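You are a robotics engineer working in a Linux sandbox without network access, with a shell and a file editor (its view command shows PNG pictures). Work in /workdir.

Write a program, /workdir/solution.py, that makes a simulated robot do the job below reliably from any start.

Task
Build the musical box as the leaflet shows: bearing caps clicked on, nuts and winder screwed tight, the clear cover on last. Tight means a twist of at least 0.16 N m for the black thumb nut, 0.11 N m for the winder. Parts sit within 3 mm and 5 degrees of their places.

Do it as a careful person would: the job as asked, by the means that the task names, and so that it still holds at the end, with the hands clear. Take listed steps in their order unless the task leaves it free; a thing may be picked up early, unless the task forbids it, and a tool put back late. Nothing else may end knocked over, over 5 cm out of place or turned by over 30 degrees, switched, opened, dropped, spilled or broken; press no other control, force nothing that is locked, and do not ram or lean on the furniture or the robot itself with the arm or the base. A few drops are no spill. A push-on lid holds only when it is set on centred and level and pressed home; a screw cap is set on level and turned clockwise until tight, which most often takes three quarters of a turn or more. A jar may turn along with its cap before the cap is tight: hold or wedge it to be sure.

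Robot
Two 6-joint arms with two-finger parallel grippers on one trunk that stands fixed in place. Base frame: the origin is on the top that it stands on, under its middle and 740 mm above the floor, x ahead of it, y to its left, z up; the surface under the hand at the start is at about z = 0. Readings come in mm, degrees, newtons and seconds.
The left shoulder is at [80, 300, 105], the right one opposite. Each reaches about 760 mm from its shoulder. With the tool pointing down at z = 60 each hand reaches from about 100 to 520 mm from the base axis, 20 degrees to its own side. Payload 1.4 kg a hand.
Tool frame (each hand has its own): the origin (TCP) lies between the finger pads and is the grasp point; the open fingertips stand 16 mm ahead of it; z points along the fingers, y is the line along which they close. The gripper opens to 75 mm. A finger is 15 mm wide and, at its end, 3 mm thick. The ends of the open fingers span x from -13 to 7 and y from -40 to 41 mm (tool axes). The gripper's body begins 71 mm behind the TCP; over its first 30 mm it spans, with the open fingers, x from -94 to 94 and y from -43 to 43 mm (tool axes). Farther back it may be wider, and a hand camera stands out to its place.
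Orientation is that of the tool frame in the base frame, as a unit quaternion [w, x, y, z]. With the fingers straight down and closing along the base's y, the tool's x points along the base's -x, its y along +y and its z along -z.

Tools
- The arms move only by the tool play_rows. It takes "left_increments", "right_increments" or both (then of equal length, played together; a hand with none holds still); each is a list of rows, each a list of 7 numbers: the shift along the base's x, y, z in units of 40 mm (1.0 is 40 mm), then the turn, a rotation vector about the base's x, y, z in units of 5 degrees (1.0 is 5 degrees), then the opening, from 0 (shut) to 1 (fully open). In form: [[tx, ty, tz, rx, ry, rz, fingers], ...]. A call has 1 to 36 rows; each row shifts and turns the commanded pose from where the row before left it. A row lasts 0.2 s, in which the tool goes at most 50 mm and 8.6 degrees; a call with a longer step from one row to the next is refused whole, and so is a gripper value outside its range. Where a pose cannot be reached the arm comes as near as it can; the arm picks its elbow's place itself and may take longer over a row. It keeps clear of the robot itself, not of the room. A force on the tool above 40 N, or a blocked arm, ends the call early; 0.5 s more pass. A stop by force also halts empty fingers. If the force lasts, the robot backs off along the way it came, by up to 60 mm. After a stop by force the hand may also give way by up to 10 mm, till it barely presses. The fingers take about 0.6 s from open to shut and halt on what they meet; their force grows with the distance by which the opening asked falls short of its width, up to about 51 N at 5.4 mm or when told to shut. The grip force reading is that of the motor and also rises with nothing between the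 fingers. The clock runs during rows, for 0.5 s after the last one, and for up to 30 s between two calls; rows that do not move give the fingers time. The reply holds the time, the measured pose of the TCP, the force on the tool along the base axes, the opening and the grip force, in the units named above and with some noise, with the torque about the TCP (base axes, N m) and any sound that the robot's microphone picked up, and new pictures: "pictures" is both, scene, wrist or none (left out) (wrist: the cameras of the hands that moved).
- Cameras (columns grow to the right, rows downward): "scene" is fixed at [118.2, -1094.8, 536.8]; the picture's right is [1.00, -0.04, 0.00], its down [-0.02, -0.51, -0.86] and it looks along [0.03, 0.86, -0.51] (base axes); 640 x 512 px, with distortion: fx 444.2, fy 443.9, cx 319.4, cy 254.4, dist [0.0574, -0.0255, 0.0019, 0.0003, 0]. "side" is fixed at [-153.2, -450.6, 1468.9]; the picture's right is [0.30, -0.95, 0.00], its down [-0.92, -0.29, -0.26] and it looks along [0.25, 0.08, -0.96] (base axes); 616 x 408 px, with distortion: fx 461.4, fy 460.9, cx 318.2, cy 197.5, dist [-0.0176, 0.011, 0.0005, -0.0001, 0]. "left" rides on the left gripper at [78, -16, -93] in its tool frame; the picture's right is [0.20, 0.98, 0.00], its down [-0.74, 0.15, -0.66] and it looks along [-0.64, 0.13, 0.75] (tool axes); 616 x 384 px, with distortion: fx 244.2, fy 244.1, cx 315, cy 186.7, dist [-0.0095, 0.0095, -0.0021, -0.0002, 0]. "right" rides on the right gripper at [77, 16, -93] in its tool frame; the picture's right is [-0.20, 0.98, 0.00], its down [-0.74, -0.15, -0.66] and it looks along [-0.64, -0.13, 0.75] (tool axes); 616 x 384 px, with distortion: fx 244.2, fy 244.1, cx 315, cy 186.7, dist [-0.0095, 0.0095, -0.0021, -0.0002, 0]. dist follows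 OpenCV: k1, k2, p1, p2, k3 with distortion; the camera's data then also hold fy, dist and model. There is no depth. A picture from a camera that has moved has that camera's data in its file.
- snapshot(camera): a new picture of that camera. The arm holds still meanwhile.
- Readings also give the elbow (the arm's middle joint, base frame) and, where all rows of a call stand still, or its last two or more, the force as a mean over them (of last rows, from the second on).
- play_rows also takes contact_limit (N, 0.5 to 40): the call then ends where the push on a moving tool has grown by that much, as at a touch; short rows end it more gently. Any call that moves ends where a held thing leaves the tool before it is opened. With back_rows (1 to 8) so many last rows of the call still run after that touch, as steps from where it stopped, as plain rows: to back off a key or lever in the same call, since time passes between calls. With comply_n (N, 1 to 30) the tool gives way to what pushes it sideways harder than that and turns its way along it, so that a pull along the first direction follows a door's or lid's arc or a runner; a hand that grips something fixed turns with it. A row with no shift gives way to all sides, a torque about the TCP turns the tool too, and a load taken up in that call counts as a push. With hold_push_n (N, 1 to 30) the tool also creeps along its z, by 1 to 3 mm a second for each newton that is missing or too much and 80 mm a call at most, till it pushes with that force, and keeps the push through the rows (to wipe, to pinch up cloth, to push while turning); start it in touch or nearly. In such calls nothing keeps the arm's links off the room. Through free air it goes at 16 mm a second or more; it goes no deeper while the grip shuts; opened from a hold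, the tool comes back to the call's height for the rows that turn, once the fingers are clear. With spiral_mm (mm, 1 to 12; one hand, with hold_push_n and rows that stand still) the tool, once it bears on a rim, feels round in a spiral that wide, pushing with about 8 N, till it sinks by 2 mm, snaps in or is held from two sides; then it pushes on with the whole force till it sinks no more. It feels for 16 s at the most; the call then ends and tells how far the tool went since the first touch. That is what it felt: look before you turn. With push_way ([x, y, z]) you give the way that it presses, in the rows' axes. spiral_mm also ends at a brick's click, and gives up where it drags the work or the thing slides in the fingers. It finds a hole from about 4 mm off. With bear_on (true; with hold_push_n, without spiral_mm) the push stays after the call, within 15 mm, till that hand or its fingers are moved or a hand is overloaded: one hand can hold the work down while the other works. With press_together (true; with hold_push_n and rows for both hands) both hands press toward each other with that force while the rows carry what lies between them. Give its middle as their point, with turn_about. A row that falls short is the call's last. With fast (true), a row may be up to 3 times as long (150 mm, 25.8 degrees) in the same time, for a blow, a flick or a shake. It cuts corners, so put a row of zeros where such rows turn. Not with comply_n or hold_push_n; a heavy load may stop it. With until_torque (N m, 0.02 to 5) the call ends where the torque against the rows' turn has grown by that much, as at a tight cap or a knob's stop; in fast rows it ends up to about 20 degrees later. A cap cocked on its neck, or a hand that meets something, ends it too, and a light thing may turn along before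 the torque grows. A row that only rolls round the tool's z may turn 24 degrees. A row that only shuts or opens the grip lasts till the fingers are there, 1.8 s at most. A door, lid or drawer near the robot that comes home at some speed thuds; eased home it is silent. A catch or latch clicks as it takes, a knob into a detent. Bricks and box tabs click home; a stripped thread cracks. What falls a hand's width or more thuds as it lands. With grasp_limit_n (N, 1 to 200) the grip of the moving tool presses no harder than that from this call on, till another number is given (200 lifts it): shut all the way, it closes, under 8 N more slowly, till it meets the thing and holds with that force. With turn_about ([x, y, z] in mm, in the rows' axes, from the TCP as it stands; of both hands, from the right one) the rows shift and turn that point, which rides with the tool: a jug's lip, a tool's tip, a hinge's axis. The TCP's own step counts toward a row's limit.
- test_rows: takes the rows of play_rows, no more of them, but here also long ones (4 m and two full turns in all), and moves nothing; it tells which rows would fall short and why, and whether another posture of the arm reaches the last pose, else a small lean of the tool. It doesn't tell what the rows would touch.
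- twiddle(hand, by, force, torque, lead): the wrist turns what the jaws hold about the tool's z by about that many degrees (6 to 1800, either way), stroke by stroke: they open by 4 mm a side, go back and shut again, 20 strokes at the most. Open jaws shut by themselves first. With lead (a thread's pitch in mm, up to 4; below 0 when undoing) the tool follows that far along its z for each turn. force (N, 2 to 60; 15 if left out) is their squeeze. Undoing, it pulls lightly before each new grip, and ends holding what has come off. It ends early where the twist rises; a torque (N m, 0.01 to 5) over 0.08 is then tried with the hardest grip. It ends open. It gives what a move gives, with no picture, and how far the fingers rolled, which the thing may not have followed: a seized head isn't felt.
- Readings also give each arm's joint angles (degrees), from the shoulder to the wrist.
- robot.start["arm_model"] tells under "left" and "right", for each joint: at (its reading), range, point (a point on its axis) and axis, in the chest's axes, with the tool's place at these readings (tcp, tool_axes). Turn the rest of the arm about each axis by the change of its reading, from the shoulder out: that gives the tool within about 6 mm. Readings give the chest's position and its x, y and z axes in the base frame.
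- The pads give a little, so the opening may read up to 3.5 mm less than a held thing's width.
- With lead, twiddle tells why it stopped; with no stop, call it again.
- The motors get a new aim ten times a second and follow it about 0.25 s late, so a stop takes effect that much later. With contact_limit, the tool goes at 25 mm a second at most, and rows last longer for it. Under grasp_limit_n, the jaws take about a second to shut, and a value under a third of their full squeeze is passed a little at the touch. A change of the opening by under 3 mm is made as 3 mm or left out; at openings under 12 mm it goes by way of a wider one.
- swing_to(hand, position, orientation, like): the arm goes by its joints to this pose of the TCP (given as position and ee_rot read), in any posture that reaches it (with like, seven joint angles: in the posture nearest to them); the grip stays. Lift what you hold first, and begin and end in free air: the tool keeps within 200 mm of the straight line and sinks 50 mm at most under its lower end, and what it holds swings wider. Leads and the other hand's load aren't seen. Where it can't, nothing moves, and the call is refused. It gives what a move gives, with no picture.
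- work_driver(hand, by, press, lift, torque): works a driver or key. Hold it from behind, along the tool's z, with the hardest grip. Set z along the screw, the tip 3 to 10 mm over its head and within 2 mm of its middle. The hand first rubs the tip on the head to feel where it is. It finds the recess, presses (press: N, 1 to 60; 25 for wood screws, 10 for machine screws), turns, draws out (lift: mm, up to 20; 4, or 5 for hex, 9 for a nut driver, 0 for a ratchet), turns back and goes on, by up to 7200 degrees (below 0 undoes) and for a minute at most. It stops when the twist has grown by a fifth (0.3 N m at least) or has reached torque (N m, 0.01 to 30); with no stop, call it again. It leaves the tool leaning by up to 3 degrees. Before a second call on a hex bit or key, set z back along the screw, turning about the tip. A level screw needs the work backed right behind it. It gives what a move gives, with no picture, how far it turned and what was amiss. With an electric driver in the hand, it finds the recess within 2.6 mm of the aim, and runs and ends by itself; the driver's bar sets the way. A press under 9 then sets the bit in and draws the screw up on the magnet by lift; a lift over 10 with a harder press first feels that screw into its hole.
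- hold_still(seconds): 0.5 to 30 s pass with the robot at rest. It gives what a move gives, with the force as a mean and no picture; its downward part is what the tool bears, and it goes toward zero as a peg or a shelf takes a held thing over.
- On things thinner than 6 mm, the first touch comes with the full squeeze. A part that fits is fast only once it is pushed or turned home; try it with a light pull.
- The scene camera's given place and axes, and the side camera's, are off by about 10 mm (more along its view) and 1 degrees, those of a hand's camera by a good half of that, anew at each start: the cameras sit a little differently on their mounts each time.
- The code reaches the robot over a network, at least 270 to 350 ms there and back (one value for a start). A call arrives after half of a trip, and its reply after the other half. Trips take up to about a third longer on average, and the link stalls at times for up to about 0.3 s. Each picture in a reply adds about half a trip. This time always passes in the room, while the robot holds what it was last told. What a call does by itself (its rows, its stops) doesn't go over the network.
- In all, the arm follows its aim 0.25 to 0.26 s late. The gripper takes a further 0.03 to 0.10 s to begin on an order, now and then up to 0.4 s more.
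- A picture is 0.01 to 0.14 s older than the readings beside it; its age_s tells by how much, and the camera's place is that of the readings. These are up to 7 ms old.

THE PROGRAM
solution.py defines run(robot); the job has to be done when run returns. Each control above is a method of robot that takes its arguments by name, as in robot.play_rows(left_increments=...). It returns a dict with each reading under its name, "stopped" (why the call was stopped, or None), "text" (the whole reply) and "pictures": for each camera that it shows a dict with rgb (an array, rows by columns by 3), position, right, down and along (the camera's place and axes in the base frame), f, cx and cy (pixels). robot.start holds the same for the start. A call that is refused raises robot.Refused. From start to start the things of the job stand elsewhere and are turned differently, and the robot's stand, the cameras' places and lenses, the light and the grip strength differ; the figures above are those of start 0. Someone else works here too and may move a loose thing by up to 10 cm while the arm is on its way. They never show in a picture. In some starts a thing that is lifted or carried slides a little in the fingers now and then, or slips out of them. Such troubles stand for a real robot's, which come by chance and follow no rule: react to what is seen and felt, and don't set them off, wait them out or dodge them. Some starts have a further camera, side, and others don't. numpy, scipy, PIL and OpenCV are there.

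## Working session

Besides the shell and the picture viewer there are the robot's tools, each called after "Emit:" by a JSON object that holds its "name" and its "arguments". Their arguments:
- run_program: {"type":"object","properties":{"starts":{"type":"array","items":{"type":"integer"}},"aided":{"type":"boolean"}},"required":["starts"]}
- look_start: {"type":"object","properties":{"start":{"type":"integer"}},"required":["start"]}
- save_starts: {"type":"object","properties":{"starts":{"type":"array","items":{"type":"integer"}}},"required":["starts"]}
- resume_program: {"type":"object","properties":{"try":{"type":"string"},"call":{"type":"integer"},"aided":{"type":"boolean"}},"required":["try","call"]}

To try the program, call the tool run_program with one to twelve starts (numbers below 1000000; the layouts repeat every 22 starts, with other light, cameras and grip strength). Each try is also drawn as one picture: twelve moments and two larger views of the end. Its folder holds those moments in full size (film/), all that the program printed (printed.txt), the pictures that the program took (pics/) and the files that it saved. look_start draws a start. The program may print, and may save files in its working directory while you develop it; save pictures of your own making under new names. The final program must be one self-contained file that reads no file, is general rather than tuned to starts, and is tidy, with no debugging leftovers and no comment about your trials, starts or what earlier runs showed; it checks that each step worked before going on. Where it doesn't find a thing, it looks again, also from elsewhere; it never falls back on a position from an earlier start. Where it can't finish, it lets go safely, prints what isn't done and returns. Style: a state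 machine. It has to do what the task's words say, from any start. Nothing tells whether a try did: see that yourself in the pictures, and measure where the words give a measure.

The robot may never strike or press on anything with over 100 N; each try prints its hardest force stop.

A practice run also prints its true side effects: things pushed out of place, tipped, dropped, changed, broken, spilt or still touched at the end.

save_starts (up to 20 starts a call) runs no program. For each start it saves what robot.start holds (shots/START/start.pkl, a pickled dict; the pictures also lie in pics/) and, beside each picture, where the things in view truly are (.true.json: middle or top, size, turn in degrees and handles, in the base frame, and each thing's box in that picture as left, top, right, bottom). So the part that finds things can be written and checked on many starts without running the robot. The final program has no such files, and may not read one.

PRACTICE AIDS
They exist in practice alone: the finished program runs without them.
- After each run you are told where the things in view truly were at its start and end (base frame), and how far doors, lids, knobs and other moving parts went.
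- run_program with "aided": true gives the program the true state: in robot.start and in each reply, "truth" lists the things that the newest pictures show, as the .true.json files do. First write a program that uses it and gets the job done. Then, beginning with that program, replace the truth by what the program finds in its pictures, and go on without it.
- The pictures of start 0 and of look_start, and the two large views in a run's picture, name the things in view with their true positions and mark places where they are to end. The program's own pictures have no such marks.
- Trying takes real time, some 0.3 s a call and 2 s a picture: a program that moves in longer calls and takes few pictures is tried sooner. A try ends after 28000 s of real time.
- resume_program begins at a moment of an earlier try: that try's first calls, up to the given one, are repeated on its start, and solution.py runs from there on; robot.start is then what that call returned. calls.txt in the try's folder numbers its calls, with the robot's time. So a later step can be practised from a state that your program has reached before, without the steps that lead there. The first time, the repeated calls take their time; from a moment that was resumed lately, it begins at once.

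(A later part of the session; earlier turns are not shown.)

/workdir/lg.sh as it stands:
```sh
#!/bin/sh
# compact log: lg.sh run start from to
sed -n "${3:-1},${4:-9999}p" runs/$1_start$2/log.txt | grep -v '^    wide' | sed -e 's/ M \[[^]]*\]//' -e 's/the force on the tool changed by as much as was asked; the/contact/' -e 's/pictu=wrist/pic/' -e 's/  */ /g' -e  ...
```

```bash
cd /workdir; ./lg.sh 015 2 | grep -v '^== \(LOCATE\|RECOVER\)' | grep -v '^#\([0-9]\|1[0-9]\|2[012]\) ' | cut -c1-200 | grep -v 'meas base\|find took' | head -150; ls runs/015_start2
```

```text
== SURVEY barrel [call 0, setbacks 0]
fingers right True
fingers left True
 FOUND base [275.28 40.95 0.01] yaw 0 merit 0.54
 FOUND leaflet [522.85 -161.64 0.] yaw -0 merit 0.48
 FOUND cylinder [219.46 -240.05 19.96] yaw 99 merit 0.47
 FOUND comb [298.14 -180.71 14.52] yaw 4 merit 0.68
 FOUND bar [359.62 -177.29 14.23] yaw 3 merit 0.65
 FOUND barrel [192.35 -392.32 0.04] yaw -1 merit 0.57
 FOUND cover [442.05 49.33 -0.13] yaw 1 merit 0.32
 FOUND cylinder rest [219.06 -242.4 0.03] yaw 100 merit 0.58
 FOUND comb rest [317.37 -179.45 0.03] yaw 3 merit 0.40
 FOUND cap [283.4 -380.41 4.99] yaw 66 merit 0.40
 FOUND cap [287.17 -383.34 5.] yaw 71 merit 0.39
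 FOUND nut [328.73 -290.47 0.] yaw -2 merit 0.66
 FOUND nut [419.99 -181.1 0.01] yaw -3 merit 0.63
 FOUND winder [128.95 -135.67 9.85] yaw -133 merit 0.52
 FOUND brake [432.61 -316.41 -0.] yaw 60 merit 0.44
 FOUND wheel [150.59 -308.58 0.] yaw -1 merit 0.64
== CALIBRATE barrel [call 13, setbacks 0]
== NEXT_STEP barrel [call 22, setbacks 0]
== PLAN barrel [call 22, setbacks 0]
 leg right 5 last part at [192.82 -390.99 0.03] cpu 0.0
== GRASP barrel [call 22, setbacks 0]
#23 t101 l n13 [-45.1 479.3 35.8 -3.4 9.1 44.6] -> p [174.1, 462.8, 169.8] F [0.8, 0.0, 0.2] gap 0.0 39.5 
#24 t104 r n12 [15.6 78.3 -118.9 18.3 -0.8 -79.8] pic -> p [189.6, -383.7, 51.9] F [1.1, -0.6, 0.2] gap 55.6 0.0 
 meas barrel sup 0.65 share 0.85 surp 1.1 [0.78 1. 0.93] [1.98 -0.49 -0.32 0.39 -0.32 0.8]
 meas cap sup 0.00 share 0.00 surp 0.0 [0. 1. 1.] [-0.3 0.12 4.35 0.11 0.92 -0.03]
 meas wheel sup 0.68 share 0.96 surp 0.8 [0.81 1. 0.97] [0.86 -0.18 -0.97 -0.05 0. -0.25]
#25 t106 r n2 [3.1 -4.4 -9. 0.3 -0.3 0.9] pic -> p [193.2, -388.6, 42.8] F [0.3, -0.4, 0.1] gap 55.6 0.0 
 meas barrel sup 0.64 share 0.85 surp 1.4 [0.78 1. 0.95] [0.43 0.06 0.06 0.03 -0.31 0.68]
#26 t108 r n5 [-0.7 0.5 -18.6 0.1 -0.3 1.] conta=5.0 -> p [193.2, -388.8, 23.9] F [-0.9, 0.1, 0.7] gap 55.6 0.0 
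#27 t110 r n1 [0. 0. 0. 0. 0. 0.] -> p [193.3, -388.4, 23.5] F [0.1, 0.4, 0.0] gap 33.7 51.3 
#28 t112 r n3 [0.6 0.1 29.9 -0. 0. -0.] pic -> p [193.7, -389.1, 53.4] F [-0.4, 1.1, -0.5] gap 33.7 51.8 
 meas barrel sup 0.73 share 0.64 surp 1.4 [0.74 1. 1.] [0.93 -0.4 0.55 -0.49 -0.32 -0.01]
== PLAN barrel [call 28, setbacks 0]
 leg right * last part at [194.29 -393.56 30.09] cpu 0.0
== INSERT barrel [call 28, setbacks 0]
#29 t118 r n21 [145.4 121. 63.2 -15.6 -8.4 163.7] -> p [338.6, -266.3, 116.3] F [-0.4, -0.4, 0.6] gap 33.7 52.1 
#30 t122 r n21 [-86.1 396.1 -8. -19.4 -8.7 149.] pic -> p [251.6, 127.9, 109.7] F [-0.5, -1.0, -0.6] gap 33.7 51.7 
 off [-1.09 -0.06 47.18] tilt 0.2
 meas barrel sup 0.65 share 0.63 surp 0.8 [0.77 1. 0.4] [0.17 -0.14 0.02 -0.22 -0.44 -0.07]
#31 t125 r n4 [2.3 -0.3 -10.7 -0.1 -0.6 0.1] conta=8.0 pic -> p [254.0, 128.1, 97.9] F [0.2, 0.6, -0.5] gap 33.7 52.2 
 off [0.24 0.35 35.08] tilt 0.5
 meas barrel sup 0.69 share 0.64 surp 0.6 [0.77 1. 0.35] [0.01 -0.1 -0.06 -0.11 -0.02 -0.04]
#32 t127 r n2 [-0.2 -0.7 -0.4 0.3 -0.4 -0.2] -> p [254.4, 127.4, 96.3] F [0.3, 2.1, -0.4] gap 33.7 51.5 
 off [1.03 -0.04 33.09] tilt 0.3
#33 t128 r n5 [-0.9 0.2 -6.9 -0.1 0.3 -0.] conta=6.0 -> p [254.7, 125.7, 94.3] F [0.1, -0.5, -1.5] gap 33.7 52.4 STOP row 5 (right hand): contact 
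 off [1.63 -1.79 31.19] tilt 0.9
#34 t140 r n2 [0. 0. 0. 0. 0. 0.] hold_=6.0 spira=3 push_=[0, 0, -1] -> p [253.1, 128.5, 63.8] F [0.1, 0.1, 1.0] gap 33.7 51.4 STOP row 2 (right hand): it sank and bears again, or is held from two sid
 off [0.56 0.33 0.59] tilt 0.9
#35 t142 r n3 [-0.1 0. -3.6 0. -0. 0.] conta=6.0 -> p [253.8, 127.8, 64.0] F [-1.0, -1.7, 0.1] gap 33.7 52.1 STOP row 3 (right hand): contact 
 off [1.31 -0.42 0.81] tilt 1.1
#36 t143 r n2 [0. 0. 0. 0. 0. 0.] -> p [252.9, 128.4, 64.0] F [-0.1, -0.6, -0.2] gap 40.7 0.0 
#37 t144 r n3 [0.6 -0.4 30. -0. 0. -0.] pic -> p [254.0, 127.7, 92.4] F [-0.2, 0.2, -0.3] gap 40.7 0.0 
== VERIFY barrel [call 37, setbacks 0]
 insp barrel sup 0.74 share 0.80 surp 1.8 [0.72 1. 0.] [-1.16 0.31 -0.44 -0.02 1.11 -1.15]
 SITS True [1.16 -0.31 -0.44] tilt 1.1
== NEXT_STEP winder [call 37, setbacks 0]
== PLAN winder [call 37, setbacks 0]
 leg right * part at [129.24 -135.25 9.85] cpu 0.1
== GRASP winder [call 37, setbacks 0]
#38 t148 r n9 [-125.9 -263.1 -41. 11.5 29.6 -40.7] pic -> p [128.2, -135.0, 52.4] F [-0.1, 0.9, 1.0] gap 45.7 0.1 
 meas winder sup 0.60 share 0.78 surp 0.7 [0.69 0.96 0.79] [-1.35 -0.34 0.34 -0.07 -1.05 0.09]
#39 t150 r n2 [0.5 1.6 -12.3 0.3 0.3 -1.] pic -> p [128.7, -133.6, 40.6] F [0.3, -0.4, 0.0] gap 45.7 0.0 
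 meas winder sup 0.63 share 0.77 surp 1.1 [0.7 0.95 0.78] [0.18 -0.17 0.55 -0.01 0.04 -0.1]
#40 t152 r n8 [-1. 0.4 -27.9 -0.3 -0.1 -0.1] conta=5.0 pic -> p [128.0, -133.3, 18.7] F [0.7, -0.1, 2.7] gap 45.5 0.1 STOP row 7 (right hand): contact 
 feel [109.84 -149.94 -1.03] 0
 meas winder sup 0.66 share 0.73 surp 1.0 [0.67 0.84 0.47] [-0.2 0.1 0.24 -0.15 -0.07 -0.06]
#41 t154 r n2 [-0.4 0.7 1.8 -0.1 -0.1 -0.1] conta=5.0 -> p [127.7, -132.4, 20.0] F [0.2, 0.1, 0.8] gap 45.7 0.1 
#42 t156 r n1 [0. 0. 0. 0. 0. 0.] -> p [127.9, -132.3, 20.5] F [0.0, 0.1, -0.4] gap 10.8 51.6 
#43 t157 r n3 [0.6 -0.2 29.9 -0. 0. 0.] pic -> p [127.5, -132.8, 49.9] F [0.1, -0.1, -0.4] gap 10.8 52.1 
 meas winder sup 0.70 share 0.26 surp 2.4 [0.62 0.96 0.96] [-0.05 1.51 2.06 -1.43 0.17 -0.73]
== PLAN winder [call 43, setbacks 0]
== HAND_OVER winder [call 43, setbacks 0]
#44 t161 r n14 [95.5 39.2 115.4 54.6 -35.1 -68.1] pic -> p [223.4, -93.7, 165.0] F [0.0, 0.1, -0.2] gap 10.8 51.8 
 meas winder sup 0.56 share 0.25 surp 1.5 [0.51 0.1 0.] [-0.08 -0.14 0.86 1.15 -0.08 -0.7]
#45 t166 l n15 [80. -498.9 27.4 -56.4 16.9 -40.8] pic -> p [252.2, -37.0, 195.6] F [-0.1, 0.3, 0.5] gap 45.5 0.0 
 meas winder sup 0.45 share 0.79 surp 1.9 [0.79 0.99 0.67] [1.21 -0.83 2.62 0.59 -4.77 2.99]
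#46 t168 l n6 [-6.9 -19.5 -9.8 3.6 3.2 -2.4] conta=8.0 pic -> p [246.2, -56.3, 188.0] F [0.0, -0.6, 0.0] gap 45.5 0.0 
 meas winder sup 0.53 share 0.72 surp 3.9 [0.7 0.99 0.81] [0. 1.5 -0.52 0.83 1.65 -0.17]
#47 t170 l n2 [-3.4 -1.5 -3.5 -1.1 0.2 0.7] -> p [242.9, -57.3, 183.2] F [0.0, 0.2, -0.6] gap 45.5 0.0 
#48 t171 l n2 [-0.1 -0.5 1.3 -0.4 -0.1 0.2] -> p [242.9, -58.2, 183.7] F [1.8, -0.5, -0.7] gap 45.5 0.0 
#49 t173 l n5 [-8. -11.4 -6.4 0.1 -0. 0.4] conta=5.0 -> p [234.8, -68.2, 178.4] F [1.0, 0.7, -0.4] gap 45.5 0.1 
#50 t175 l n1 [0. 0. 0. 0. 0. 0.] -> p [234.8, -68.2, 178.4] F [1.2, -0.4, -0.1] gap 30.8 52.0 
#51 t176 r n2 [0. 0. 0. 0. 0. 0.] -> p [223.2, -93.9, 165.5] F [-0.4, -0.9, -0.7] gap 17.8 0.1 
#52 t178 r n4 [-33.4 -21.5 19.5 -0. -0.1 0.] -> p [190.2, -114.3, 184.2] F [0.0, 0.0, -1.4] gap 17.8 0.0 
#53 t183 r n19 [-15.5 -349.5 -14.2 26.4 45. -115.] -> p [175.7, -464.4, 169.4] F [-0.2, 0.4, -0.5] gap 17.8 0.0 
#54 t184 l n1 [0. 0. 0. 0. 0. 0.] pic -> p [234.6, -68.2, 178.3] F [0.0, -0.4, -0.1] gap 30.8 51.9 
 meas winder sup 0.52 share 0.73 surp 2.1 [0.85 0.93 0.75] [0.92 -0.26 0.11 0.41 -2.07 0.45]
== PLAN winder [call 54, setbacks 0]
 leg left * last part at [222.33 -88.82 161.58] cpu 0.0
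== INSERT winder [call 54, setbacks 0]
#55 t191 l n24 [15.2 195.6 -64. 15.6 -110.1 -123.9] pic -> p [249.8, 126.2, 114.9] F [-0.3, 1.1, 0.7] gap 30.8 51.9 
 off [0.31 -1.31 25.55] tilt 0.3
 meas winder sup 0.57 share 0.73 surp 1.2 [0.21 0.95 0.07] [0.13 0.12 -0.01 1.13 0.01 -0.37]
#56 t193 l n4 [0.1 0.2 -10.5 1.3 -0.7 0.3] conta=8.0 pic -> p [249.2, 127.2, 103.9] F [0.3, -0.2, 0.1] gap 30.8 51.9 
 off [-0.56 0.65 14.55] tilt 0.2
 meas winder sup 0.55 share 0.73 surp 1.0 [0.26 0.88 0.] [0.12 0.25 0.15 1.18 -0.04 -0.28]
#57 t194 l n2 [0.1 -1.1 -1.4 1.1 -0.8 0.2] -> p [249.9, 126.1, 102.5] F [0.8, -0.9, 0.2] gap 30.8 51.7 
 off [0.37 0.05 13.16] tilt 0.4
#58 t197 l n6 [-0.5 -0.1 -8.1 -0.1 -0.4 0.2] conta=6.0 -> p [249.1, 126.5, 93.4] F [-0.3, 0.4, 0.2] gap 30.8 51.2 
 off [-0.12 0.66 4.07] tilt 0.3
#59 t198 l n4 [0. -0.1 -7.1 -0. 0. -0.] conta=6.0 -> p [249.0, 126.6, 93.2] F [0.4, 1.4, -0.3] gap 30.8 51.5 STOP row 3 (left hand): contact c 
 off [-0.09 0.83 3.87] tilt 0.5
#60 t199 l n2 [0. 0. 0. 0. 0. 0.] -> p [249.3, 126.2, 93.2] F [0.2, 0.6, -0.3] gap 37.8 0.0 
#61 t201 l n4 [-0. 0.5 30. 0. -0. 0.] pic -> p [248.9, 127.2, 122.7] F [0.7, -0.1, -0.6] gap 37.8 0.0 
== SCREW winder [call 61, setbacks 0]
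#62 t207 l n25 [3.3 2.2 -2.5 -21.4 10.9 178.2] pic -> p [252.7, 129.9, 120.9] F [-0.5, -0.4, -0.1] gap 45.7 0.1 
#63 t210 l n5 [-1.5 -1.1 -18.3 -0.4 0.7 0.1] conta=8.0 pic -> p [251.1, 128.1, 104.1] F [0.0, 0.3, 0.0] gap 45.7 0.0 
#64 t211 l n4 [0.1 0.4 -14.5 -0.1 -0.2 0.1] conta=5.0 -> p [250.6, 128.5, 88.9] F [0.2, 0.3, 0.5] gap 45.7 0.0 
#65 t213 l n1 [0. 0. 0. 0. 0. 0.] -> p [251.1, 127.9, 88.6] F [0.3, 0.0, -0.4] gap 31.1 52.3 
#66 t223 l n31 [-1.2 -1.2 1.6 4.4 -1.8 -210.3] until=0.08 -> p [249.4, 127.0, 89.8] F [-0.2, 0.6, -0.1] gap 46.1 0.1 
#67 t226 l n12 [2. 1.2 -1.1 -3.9 1.7 180.] fast=True -> p [251.6, 128.2, 88.7] F [0.3, -0.4, 1.2] gap 31.0 51.4 
#68 t233 l n27 [-2.6 -1.1 0.8 3.8 -1.6 -180.1] until=0.08 -> p [249.4, 127.0, 90.0] F [0.5, -1.1, -0.6] gap 45.7 0.1 
#69 t237 l n12 [2.6 1.1 -1.3 -3.7 1.6 180.] fast=True -> p [252.0, 127.7, 88.6] F [-0.6, 0.6, 0.3] gap 31.0 52.4 
#70 t246 l n27 [-2.6 -1.1 0.8 3.7 -1.6 -180.] until=0.08 -> p [248.9, 126.7, 89.8] F [0.3, -0.6, 0.6] gap 45.9 0.1 
#71 t250 l n12 [2.6 1.1 -1.3 -3.7 1.6 180.1] fast=True -> p [252.2, 127.8, 88.4] F [0.3, 0.2, 0.7] gap 31.0 52.2 
#72 t259 l n27 [-2.6 -1.1 0.8 3.7 -1.6 -180.1] until=0.08 -> p [249.2, 127.0, 89.8] F [-0.2, -0.3, -0.4] gap 45.9 0.1 
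#73 t262 l n12 [2.6 1.1 -1.3 -3.7 1.6 180.1] fast=True -> p [252.4, 128.2, 88.2] F [1.6, -0.1, 0.9] gap 31.0 51.6 
#74 t270 l n27 [-2.6 -1.1 0.8 3.7 -1.6 -180.1] until=0.08 -> p [248.4, 127.0, 89.3] F [0.4, -0.1, -0.3] gap 45.9 0.1 
#75 t274 l n12 [2.6 1.1 -1.3 -3.7 1.6 180.1] fast=True -> p [251.6, 128.0, 87.6] F [0.4, -0.5, 0.3] gap 31.0 51.7 
#76 t280 l n27 [-2.6 -1.1 0.8 3.7 -1.6 -180.1] until=0.08 -> p [249.7, 126.6, 88.4] F [0.0, 1.6, 0.2] gap 31.0 51.7 STOP row 20 (left hand): the torque grew by the amount asked; the commanded pose is 
#77 t281 l n1 [0. 0. 0. 0. 0. 0.] -> p [249.3, 126.6, 88.4] F [-1.1, 0.5, 0.7] gap 45.9 0.0 
#78 t285 l n12 [2.5 2.3 -1.4 -3.9 1.2 179.5] fast=True -> p [251.8, 128.5, 87.0] F [-0.7, -0.6, 0.7] gap 31.0 51.6 
#79 t290 l n35 [-0.3 -2.1 -0.9 1.7 -0.4 -80.] until=0.17 -> p [251.8, 127.4, 86.8] F [1.0, -0.5, 1.2] gap 31.0 52.2 STOP row 10 (left hand): the torque grew by the amount asked; the commanded pose is 
#80 t291 l n1 [0. 0. 0. 0. 0. 0.] -> p [251.7, 127.5, 86.8] F [0.7, -0.3, -0.5] gap 45.9 0.0 
#81 t294 l n4 [0.2 1.1 -0. -0.2 -0.1 -0.] fast=True -> p [252.2, 128.3, 86.7] F [-0.1, -1.9, -0.4] gap 31.0 51.6 
#82 t295 l n35 [-0.7 -2.1 -0.5 1.6 -0.4 -80.] until=0.17 -> p [251.7, 127.5, 86.9] F [0.9, -0.1, 0.9] gap 31.0 52.3 STOP row 3 (left hand): the torque grew by the amount asked; the commanded pose is n
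#83 t296 l n1 [0. 0. 0. 0. 0. 0.] -> p [251.6, 127.6, 86.9] F [-0.5, 0.4, 0.5] gap 46.1 0.0 
#84 t298 l n4 [-0.1 0.4 30. 0. -0. 0.] pic -> p [252.2, 127.1, 116.1] F [-0.1, 0.1, -0.8] gap 46.1 0.1 
== VERIFY winder [call 84, setbacks 0]
 insp winder sup 0.56 share 0.88 surp 1.4 [0.72 0.91 0.32] [-0.2 0.51 -1.65 1.1 1.45 3.35]
 SITS True [0.22 0.51 -0.79] tilt 1.8
== NEXT_STEP [call 84, setbacks 0]
== FINISH [call 84, setbacks 0]
#85 t300 l n5 [-0.1 0.4 30. 0. 0. 0.] -> p [252.5, 126.9, 147.6] F [-0.3, -0.2, 0.5] gap 46.1 0.1 
#86 t303 l n9 [-77.8 336.9 22.4 3.4 -1. 8.9] -> p [173.8, 467.3, 167.8] F [0.7, -0.1, -0.2] gap 46.1 0.1 
calls.txt
film
film.png
fit
log.txt
marks
pics
printed.txt
rec
solution.py
```

```bash
cd /workdir; ./lg.sh 015 8 | grep -v '^== \(LOCATE\|RECOVER\)' | grep -v '^#\([0-9]\|1[0-9]\|2[012]\) ' | cut -c1-200 | grep -v 'meas base\|find took' | head -190
```

```text
== SURVEY comb [call 0, setbacks 0]
fingers right True
fingers left True
 FOUND base [276.5 -165.06 0.] yaw -0 merit 0.47
 FOUND leaflet [522.79 -440.1 0.] yaw -0 merit 0.51
 FOUND cylinder [107.24 -480.16 16.67] yaw -8 merit 0.62
 FOUND comb [373.78 -410.4 14.24] yaw -0 merit 0.70
 FOUND bar [435.77 -410.81 13.57] yaw -1 merit 0.62
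 FOUND barrel [110.18 -559.25 0.01] yaw 0 merit 0.50
 FOUND cover [440.74 -143.66 -0.25] yaw -1 merit 0.36
 FOUND comb rest [392.68 -410.01 0.04] yaw -0 merit 0.40
 FOUND cylinder rest [219.66 -405.82 0.07] yaw 90 merit 0.70
 FOUND cap [255. -547.11 4.92] yaw 30 merit 0.37
 FOUND cap [254.6 -544.91 5.] yaw 33 merit 0.35
 FOUND nut [300.22 -355.42 0.] yaw -1 merit 0.67
 FOUND nut [300.44 -354.96 -0.] yaw 0 merit 0.66
 FOUND winder [464.18 -302.88 9.82] yaw -57 merit 0.60
 FOUND brake [388.58 -617.47 0.01] yaw 39 merit 0.34
 FOUND wheel [294.38 -416.39 0.04] yaw -0 merit 0.57
== CALIBRATE comb [call 13, setbacks 0]
== NEXT_STEP comb [call 22, setbacks 0]
== PLAN comb [call 22, setbacks 0]
 leg right 0 last part at [373.48 -408.56 13.31] cpu 0.0
== GRASP comb [call 22, setbacks 0]
#23 t100 l n19 [-54.2 621. 47.2 -2.6 14.3 96.4] -> p [175.2, 463.5, 169.8] F [0.3, 0.1, 0.3] gap 0.0 38.9 
#24 t105 r n20 [201.4 61. -107.6 -4.2 3. 145.9] pic -> p [375.5, -404.2, 61.7] F [-0.7, 0.8, -0.3] gap 68.5 0.0 
 meas comb sup 0.62 share 1.00 surp 0.9 [0.97 0.94 0.9] [0.07 -0.42 -0.64 0.25 0.14 -0.45]
 meas comb rest sup 0.74 share 0.31 surp 1.0 [0.45 0.97 0.89] [0.12 -1.36 -0.28 0.19 0.18 -0.02]
 meas bar sup 0.81 share 0.63 surp 0.5 [0.88 1. 0.85] [-0.11 -0.46 -0.22 0.16 0.24 0.43]
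 meas nut sup 0.00 share 0.00 surp 0.0 [0.04 0.97 0.83] [0. 0. 0. 0. 0. 0.]
 meas nut sup 0.00 share 0.00 surp 0.0 [0.1 0.98 0.85] [0. 0. 0. 0. 0. 0.]
 meas winder sup 0.74 share 0.22 surp 0.4 [0.94 0.99 0.99] [0.19 0.09 0.83 0.01 0.1 -0.02]
 meas wheel sup 0.71 share 1.00 surp 1.4 [0.77 1. 0.99] [-1.32 0.49 -1.99 0.04 0.1 1.43]
#25 t107 r n3 [0. -0.3 -17.9 0.4 -0.2 -0.2] pic -> p [375.5, -404.1, 44.2] F [0.3, -1.1, 0.0] gap 68.5 0.1 
 meas comb sup 0.60 share 1.00 surp 1.7 [0.97 0.93 0.86] [-0.02 0.54 -0.03 -0.04 0.15 -0.06]
#26 t109 r n4 [0.2 -0.1 -13.1 0.3 0.1 -0.4] conta=5.0 -> p [376.4, -404.3, 31.3] F [0.2, 1.0, 0.9] gap 68.5 0.0 
#27 t111 r n1 [0. 0. 0. 0. 0. 0.] -> p [375.8, -404.6, 31.4] F [-0.9, 0.8, 0.4] gap 53.5 49.8 
#28 t113 r n4 [-0.3 0.2 30.1 0. -0. 0.] pic -> p [375.1, -404.4, 59.3] F [0.4, -0.7, -2.5] gap 53.5 49.9 
 meas comb sup 0.65 share 0.83 surp 1.6 [0.82 0.88 0.85] [0.4 -0.62 -0.04 0.05 0.47 0.65]
== PLAN comb [call 28, setbacks 0]
 leg right * last part at [372.07 -409.79 41.24] cpu 0.0
== INSERT comb [call 28, setbacks 0]
#29 t117 r n10 [-124. 247.1 44.7 1.3 1.8 -0.5] pic -> p [251.9, -155.0, 105.9] F [0.1, -0.4, -1.4] gap 53.5 49.9 
 off [1.03 2.49 37.2] tilt 0.6
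 meas comb sup 0.65 share 0.83 surp 0.9 [0.66 0.97 0.18] [0.11 -0.08 0.1 -0.49 -0.13 -0.13]
#30 t119 r n4 [-0.9 -2.9 -11.6 -0.1 0.2 0.2] conta=8.0 pic -> p [250.8, -158.5, 93.6] F [0.9, 1.5, -1.2] gap 53.5 49.6 
 off [-0.18 -0.62 25.06] tilt 0.3
 meas comb sup 0.67 share 0.93 surp 0.4 [0.65 0.99 0.] [0.02 0.06 0.11 0.5 -0.06 -0.02]
#31 t121 r n2 [0.4 0.5 -1.5 -0.3 -0.1 0.2] -> p [251.1, -157.7, 92.6] F [0.1, -0.2, -1.5] gap 53.5 49.8 
 off [0.07 0.37 24.13] tilt 0.1
#32 t123 r n6 [0.1 -0.3 -8.5 -0.1 0.1 -0.1] conta=6.0 -> p [250.9, -158.6, 84.1] F [0.1, -0.1, -1.7] gap 53.5 49.8 
 off [-0.19 -0.62 15.65] tilt 0.1
#33 t125 r n8 [0. 0.1 -18.7 -0. 0. 0.] conta=6.0 -> p [250.5, -158.5, 77.2] F [0.4, 0.0, -1.6] gap 53.5 50.3 STOP row 5 (right hand): contact 
 off [-0.6 -0.58 8.74] tilt 0.2
#34 t126 r n2 [0. 0. 0. 0. 0. 0.] -> p [251.0, -158.9, 77.0] F [0.3, 1.3, 0.8] gap 60.5 0.1 
#35 t128 r n4 [-0.1 -0.2 30. -0. -0. -0.] pic -> p [251.1, -159.5, 105.5] F [1.1, -0.1, -0.4] gap 60.5 0.0 
== VERIFY comb [call 35, setbacks 0]
 insp comb sup 0.69 share 0.93 surp 1.1 [0.95 1. 0.] [0.01 -0.59 2.37 -0.83 -1.03 -0.94]
 SITS False [0.01 -0.59 2.37] tilt 1.3
#36 t131 r n9 [-22.8 -14.4 25.1 6.1 -0.9 -59.2] pic -> p [228.9, -173.7, 131.9] F [0.4, 0.8, 1.2] gap 60.5 0.0 
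 insp comb sup 0.71 share 0.75 surp 1.2 [0.95 1. 0.] [0.29 -0.56 1.1 0.93 1.63 0.55]
 SITS True [0.29 -0.56 1.1] tilt 1.9
== NEXT_STEP bar [call 36, setbacks 0]
== PLAN bar [call 36, setbacks 0]
 leg right 4 last part at [434.18 -409.22 12.58] cpu 0.1
== GRASP bar [call 36, setbacks 0]
#37 t136 r n17 [207.6 -234.1 -70.5 8.8 6.2 -120.1] pic -> p [436.2, -408.9, 63.0] F [-0.4, 0.2, -0.3] gap 31.5 0.0 
 meas bar sup 0.69 share 0.96 surp 1.9 [0.88 1. 0.32] [-0.38 -0.01 0.19 1.21 0.07 -0.49]
 meas comb rest sup 0.71 share 0.64 surp 1.8 [0.96 0.94 0.76] [-0.41 -0.11 -0.98 -0.48 0.01 0.15]
 meas winder sup 0.00 share 0.00 surp 0.0 [0. 0. 0.] [0. 0. 0. 0. 0. 0.]
#38 t138 r n3 [-0.1 0.7 -22.4 1. 0.5 -0.4] pic -> p [435.7, -407.1, 40.5] F [-1.4, -0.6, 0.8] gap 31.5 0.1 
 meas bar sup 0.66 share 0.95 surp 3.6 [0.9 1. 0.36] [-0.83 -0.1 0.72 0.96 -0.39 -0.23]
#39 t140 r n2 [-0.4 -1.5 -0.1 0.9 -0.6 -0.1] -> p [436.2, -408.8, 38.6] F [0.4, -0.2, 0.6] gap 31.5 0.0 
#40 t142 r n3 [-0.9 0.1 -7.2 -0.2 -0.2 0.2] conta=5.0 -> p [434.6, -409.3, 32.8] F [-0.1, 0.1, -0.5] gap 31.5 0.0 
#41 t143 r n1 [0. 0. 0. 0. 0. 0.] -> p [434.5, -409.3, 32.8] F [0.3, -0.2, -0.1] gap 17.0 49.8 
#42 t144 r n4 [-0.1 0.2 30. -0. -0. 0.] pic -> p [434.6, -408.9, 61.0] F [1.0, 0.0, -0.5] gap 17.0 49.4 
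 meas bar sup 0.75 share 0.70 surp 0.7 [0.83 1. 0.86] [0.16 0.21 -0.05 1.12 -0.39 0.26]
== PLAN bar [call 42, setbacks 0]
 leg right * last part at [432.62 -410.22 41.43] cpu 0.0
== INSERT bar [call 42, setbacks 0]
#43 t152 r n26 [-198.4 251.9 44.2 -15. -4.1 179.7] pic -> p [236.4, -156.6, 106.8] F [-0.8, -0.8, -1.1] gap 17.0 50.0 
 off [0.31 0.5 31.22] tilt 0.6
 meas bar sup 0.67 share 0.70 surp 1.3 [0.82 1. 0.] [-0.21 -0.18 0.64 -0.9 0.08 -0.12]
#44 t154 r n4 [-1.1 -0.3 -10.3 -2.3 1.3 -0.4] conta=8.0 pic -> p [235.2, -156.0, 96.6] F [0.1, 0.6, -0.4] gap 17.0 49.8 
 off [0.04 1. 19.71] tilt 0.4
 meas bar sup 0.75 share 0.70 surp 0.6 [0.83 1. 0.] [0.12 0.16 -0.34 0.26 -0.14 0.04]
#45 t156 r n2 [-0.4 -1. -1.7 -0.6 0.4 -0.2] -> p [235.1, -156.7, 94.6] F [0.1, 0.0, -0.9] gap 17.0 50.0 
 off [0.39 0.33 17.39] tilt 0.2
#46 t158 r n5 [-0.3 -0.3 -7.7 0.1 0.1 -0.2] conta=6.0 -> p [235.4, -157.8, 87.8] F [0.5, 0.3, 0.0] gap 17.0 50.2 
 off [0.66 -0.74 10.56] tilt 0.3
#47 t160 r n6 [-0. 0. -13.6 -0. 0. 0.] conta=6.0 -> p [235.8, -158.1, 77.3] F [0.2, -0.7, -0.1] gap 17.0 50.0 STOP row 6 (right hand): contact 
 off [1.05 -1.08 0.06] tilt 0.4
#48 t161 r n2 [0. 0. 0. 0. 0. 0.] -> p [235.8, -158.1, 77.3] F [0.0, 0.3, 0.4] gap 24.0 0.1 
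#49 t163 r n4 [0.1 -0.1 30. 0. -0. -0.] pic -> p [235.9, -157.9, 106.2] F [-0.6, 0.1, -0.4] gap 24.0 0.0 
== VERIFY bar [call 49, setbacks 0]
 insp bar sup 0.78 share 0.53 surp 1.0 [0. 0. 0.] [0.51 -0.37 -0.9 0.93 0.41 -0.31]
#50 t166 r n8 [-19.9 -19.3 24.4 8.4 -4.2 -48.6] pic -> p [215.5, -177.5, 131.1] F [0.5, -0.6, 0.5] gap 24.0 0.0 
 insp bar sup 0.75 share 0.74 surp 1.8 [0.56 1. 0.] [-0.14 -0.2 1.88 2.48 3.49 1.63]
 SITS True [-0.14 -0.2 1.88] tilt 4.3
== NEXT_STEP nut [call 50, setbacks 0]
== PLAN nut [call 50, setbacks 0]
 leg right 0 last part at [299.39 -354.68 0.01] cpu 0.0
== GRASP nut [call 50, setbacks 0]
#51 t171 r n17 [84.8 -175.8 -80.4 11.6 5.8 -115.6] pic -> p [299.6, -351.8, 51.0] F [-0.6, 0.1, 0.7] gap 38.0 0.0 
 meas nut sup 0.00 share 0.00 surp 0.0 [0.04 1. 0.93] [0.11 -0.63 -0.13 0.13 -0.21 1.65]
!! SETBACK it is not where it was @ watch < take < grasp
#52 t174 r n10 [-29.4 5.2 76.7 -5.5 -3.9 65.9] pic -> p [271.3, -347.0, 126.4] F [-1.1, 0.7, -0.4] gap 38.0 0.0 
 FOUND nut [217.13 -497.89 0.] yaw 3 merit 0.63
== PLAN nut [call 52, setbacks 1]
 leg right 0 last part at [217.13 -497.89 0.] cpu 0.0
== GRASP nut [call 52, setbacks 1]
#53 t177 r n5 [-52.3 -151.8 -75.7 -2.4 5.7 28.6] pic -> p [219.0, -499.9, 52.4] F [-0.3, -1.2, 0.9] gap 38.0 0.0 
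 meas nut sup 0.80 share 0.68 surp 0.5 [0.81 1. 1.] [-0.71 -0.57 0.65 -0.04 0.02 -2.05]
 meas cylinder rest sup 0.65 share 0.95 surp 1.9 [0.97 0.99 0.9] [1.64 0.44 0.93 -0.51 -0.24 -0.08]
 meas cylinder sup 0.68 share 0.47 surp 0.6 [0.72 0.99 0.85] [-0.93 -0.29 0.12 -0.05 0.19 0.4]
 meas cap sup 0.56 share 0.36 surp 0.7 [0.31 0.99 0.99] [-1.14 0.08 -0.8 0.03 -0.9 0.06]
 meas cap sup 0.00 share 0.00 surp 0.0 [0. 0. 0.] [70.67 0.71 -80.65 -0.17 1.06 -0.2]
#54 t179 r n3 [-0.8 0.3 -16.9 -0. -0.2 -2.2] pic -> p [218.3, -499.2, 35.7] F [0.1, 0.1, 0.5] gap 38.0 0.1 
 meas nut sup 0.80 share 0.68 surp 1.9 [0.82 1. 1.] [-0.6 -0.36 -0.02 -0. -0.04 -1.48]
#55 t182 r n8 [-0.7 -0.9 -25.3 0.2 0.1 -1.7] conta=5.0 pic -> p [217.0, -499.4, 17.3] F [-0.2, 0.9, 1.0] gap 38.0 0.0 STOP row 7 (right hand): contact 
 feel [217.24 -478.16 -0.16] 0
 meas nut sup 0.70 share 0.68 surp 0.6 [0.88 0.95 0.6] [-0.23 -0.15 0.34 -0.07 0. -0.64]
#56 t184 r n2 [0.7 -0.8 3.5 0.1 -0.1 -1.2] conta=5.0 -> p [218.4, -500.6, 20.6] F [-0.6, 0.7, -1.0] gap 38.0 0.1 
#57 t185 r n1 [0. 0. 0. 0. 0. 0.] -> p [218.6, -500.5, 20.6] F [-0.2, 0.4, -0.6] gap 21.8 50.0 
#58 t187 r n4 [0.1 0.1 30. -0. -0. 0.] pic -> p [217.8, -500.1, 49.8] F [-0.6, -0.8, -0.3] gap 21.8 49.8 
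 meas nut sup 0.81 share 0.41 surp 1.2 [0.87 1. 0.99] [0.16 -0.25 -0.31 0.2 1.79 0.06]
== PLAN nut [call 58, setbacks 1]
 leg right * last part at [220.18 -500.79 29.16] cpu 0.0
== INSERT nut [call 58, setbacks 1]
#59 t191 r n12 [18.6 373.6 58. 0.6 -1.6 31.2] pic -> p [235.5, -126.1, 108.9] F [0.5, -0.3, 0.3] gap 21.8 50.1 
 off [-0.89 0.41 26.88] tilt 0.3
 meas nut sup 0.67 share 0.40 surp 0.6 [0.86 0.94 0.] [-0.02 -0. -0.24 -0.11 0.78 -0.02]
#60 t193 r n4 [0.9 0.1 -10.7 0.4 0. 0.2] conta=8.0 pic -> p [237.4, -126.8, 97.7] F [0.6, -0.2, 0.5] gap 21.8 49.9 
 off [1.01 -0.76 15.28] tilt 0.3
 meas nut sup 0.73 share 0.40 surp 0.5 [0.86 0.87 0.] [-0.26 -0. 0.09 -0.1 0.87 -0.]
#61 t195 r n2 [-0.5 0. -1.2 0.9 -0.6 -0.2] -> p [236.9, -127.3, 96.7] F [-0.4, -0.5, 0.3] gap 21.8 50.0 
 off [0.05 -0.52 13.96] tilt 0.0
#62 t196 r n2 [-0. 0.5 -0.3 0. -0. 0.2] -> p [237.0, -126.8, 96.8] F [-0.8, 0.1, -0.1] gap 21.8 49.5 
 off [0.16 -0.03 14.06] tilt 0.0
#63 t198 r n6 [-0.1 0.1 -8.4 0. -0. 0.1] conta=6.0 -> p [237.1, -126.9, 88.8] F [0.6, 0.6, -0.3] gap 21.8 50.1 
 off [0.26 -0.14 6.08] tilt 0.0
#64 t200 r n5 [-0. 0. -9.1 -0. 0. 0.] conta=6.0 -> p [237.0, -126.8, 87.8] F [0.2, 1.9, 0.1] gap 21.8 49.8 STOP row 2 (right hand): contact 
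 off [0.17 -0.05 5.08] tilt 0.0
#65 t201 r n2 [0. 0. 0. 0. 0. 0.] -> p [237.0, -126.8, 87.9] F [-0.2, -1.4, 0.5] gap 28.8 0.2 
#66 t203 r n4 [0.1 -0. 30. 0. -0. -0.] pic -> p [237.4, -126.2, 117.3] F [0.6, -0.8, -1.0] gap 28.8 0.0 
== SCREW nut [call 66, setbacks 1]
#67 t207 r n13 [-3.3 1.1 0.6 -5.3 -2.7 89.7] pic -> p [234.0, -124.5, 118.0] F [1.1, 0.7, 0.6] gap 37.8 0.0 
#68 t209 r n5 [-0.1 -0.6 -17.1 -0.1 -0.2 0.4] conta=8.0 pic -> p [234.1, -126.2, 101.7] F [0.0, 0.2, -0.9] gap 37.8 0.1 
#69 t210 r n2 [0.5 0.9 -1.9 -0. 0.1 -0.3] -> p [234.0, -125.4, 99.5] F [0.0, -0.6, 0.3] gap 37.8 0.1 
#70 t212 r n4 [0.5 0.1 -11.7 -0. 0.1 -0.4] conta=5.0 -> p [234.5, -125.2, 88.3] F [-1.2, 0.7, 0.1] gap 37.8 0.0 
#71 t213 r n1 [0. 0. 0. 0. 0. 0.] -> p [234.4, -125.2, 87.8] F [-1.0, 0.6, 1.7] gap 21.8 50.3 
#72 t224 r n31 [2.2 -3.6 0.7 3.7 6.4 -209.6] until=0.08 -> p [237.3, -128.7, 88.8] F [-0.6, 0.7, -0.3] gap 37.5 0.1 
#73 t228 r n14 [-2.8 3.3 -0.9 -4. -6.7 225.] fast=True -> p [234.8, -125.3, 87.1] F [-0.5, 0.0, -0.2] gap 21.5 49.8 
#74 t236 r n33 [3.2 -3.5 0.2 3.8 6.9 -225.] until=0.08 -> p [237.3, -128.4, 87.6] F [0.4, -0.4, 0.4] gap 37.0 0.0 
#75 t239 r n14 [-3.2 3.5 -0.7 -3.8 -6.9 225.] fast=True -> p [234.5, -125.4, 86.9] F [0.0, 0.3, 1.4] gap 21.2 49.9 
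#76 t250 r n33 [3.2 -3.5 0.2 3.8 6.9 -225.] until=0.08 -> p [237.5, -128.1, 87.8] F [-0.2, -0.1, -1.0] gap 37.8 0.1 
#77 t254 r n14 [-3.2 3.5 -0.7 -3.8 -6.9 224.9] fast=True -> p [234.3, -125.2, 86.1] F [-0.6, -1.7, 0.6] gap 20.8 50.2 
#78 t262 r n33 [3.2 -3.5 0.2 3.8 6.8 -224.9] until=0.08 -> p [236.8, -128.0, 86.8] F [0.5, 0.9, 0.0] gap 37.8 0.0 
#79 t266 r n14 [-3.2 3.5 -0.7 -3.8 -6.9 225.] fast=True -> p [234.3, -125.0, 86.1] F [-0.2, 0.6, 0.2] gap 20.8 50.0 
#80 t275 r n33 [3.2 -3.5 0.2 3.8 6.9 -225.] until=0.08 -> p [236.5, -128.7, 87.0] F [2.1, -0.1, 0.4] gap 37.8 0.1 
#81 t279 r n14 [-3.2 3.5 -0.7 -3.8 -6.9 224.9] fast=True -> p [233.8, -125.2, 85.6] F [-0.7, 0.4, 0.7] gap 20.5 50.0 
#82 t288 r n33 [3.2 -3.5 0.2 3.8 6.8 -224.9] until=0.08 -> p [237.5, -129.5, 86.0] F [0.3, 0.3, 0.4] gap 37.8 0.1 
#83 t292 r n14 [-3.2 3.5 -0.7 -3.8 -6.9 225.] fast=True -> p [233.6, -125.3, 85.0] F [-0.1, 0.8, 0.0] gap 20.8 50.2 
#84 t300 r n33 [3.2 -3.5 0.2 3.8 6.9 -225.] until=0.08 -> p [236.9, -129.0, 85.1] F [0.4, -0.4, -0.5] gap 37.8 0.1 
#85 t303 r n14 [-3.2 3.5 -0.7 -3.8 -6.9 224.9] fast=True -> p [233.7, -125.5, 84.7] F [2.1, -0.2, 1.0] gap 20.8 49.7 
#86 t313 r n33 [3.2 -3.5 0.2 3.8 6.8 -224.9] until=0.08 -> p [236.7, -128.5, 85.1] F [0.8, 0.4, -0.3] gap 37.8 0.1 
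#87 t317 r n14 [-3.2 3.5 -0.7 -3.8 -6.9 225.] fast=True -> p [233.4, -125.6, 83.9] F [-0.2, 0.0, -0.7] gap 20.8 50.2 
#88 t324 r n33 [3.2 -3.5 0.2 3.8 6.9 -225.] until=0.08 -> p [236.7, -127.8, 82.7] F [0.7, 0.9, 0.6] gap 20.8 50.0 STOP row 18 (right hand): the torque grew by the amount asked; the commanded pose is 
#89 t325 r n1 [0. 0. 0. 0. 0. 0.] -> p [236.6, -127.6, 82.7] F [0.6, 0.7, 1.0] gap 37.8 0.0 
#90 t328 r n8 [-2.1 2.3 0.3 -1.3 -2.6 89.9] fast=True -> p [234.2, -125.4, 82.6] F [0.8, 0.2, 0.5] gap 20.8 50.2 
#91 t335 r n35 [2.5 -1.5 -0.9 1.1 2.5 -79.9] until=0.24 -> p [235.1, -126.2, 82.3] F [0.5, 0.4, 1.6] gap 20.8 49.8 STOP row 16 (right hand): the torque grew by the amount asked; the commanded pose is 
#92 t337 r n1 [0. 0. 0. 0. 0. 0.] -> p [235.5, -126.4, 82.2] F [0.5, -0.4, -0.5] gap 37.8 0.0 
#93 t339 r n6 [-1.3 1.1 1. -0.3 -1.9 44.9] fast=True -> p [234.4, -125.9, 82.9] F [0.5, 1.1, 0.6] gap 20.8 50.4 
#94 t340 r n35 [2.5 -1.2 -1.2 1. 2.5 -79.9] until=0.24 -> p [234.8, -126.5, 82.9] F [-0.2, 0.9, 0.0] gap 20.8 49.3 STOP row 3 (right hand): the torque grew by the amount asked; the commanded pose is 
#95 t342 r n1 [0. 0. 0. 0. 0. 0.] -> p [235.0, -126.3, 82.8] F [-0.2, -0.5, -0.2] gap 37.8 0.0 
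#96 t343 r n4 [0.1 -0. 30. 0. -0. -0.] pic -> p [234.9, -125.9, 112.3] F [0.2, -0.1, 0.2] gap 37.8 0.0 
== VERIFY nut [call 96, setbacks 1]
 insp nut sup 0.79 share 0.68 surp 0.8 [0.49 1. 0.] [-0.07 -0.46 -0.26 -0.51 0.3 -0.99]
 SITS True [0.42 0.21 0.49] tilt 0.6
== NEXT_STEP [call 96, setbacks 1]
== FINISH [call 96, setbacks 0]
#97 t349 r n23 [-60.2 -337.9 57.7 2.7 -2. -180.7] -> p [175.6, -464.0, 169.8] F [0.6, 0.6, -0.2] gap 37.8 0.0 
```

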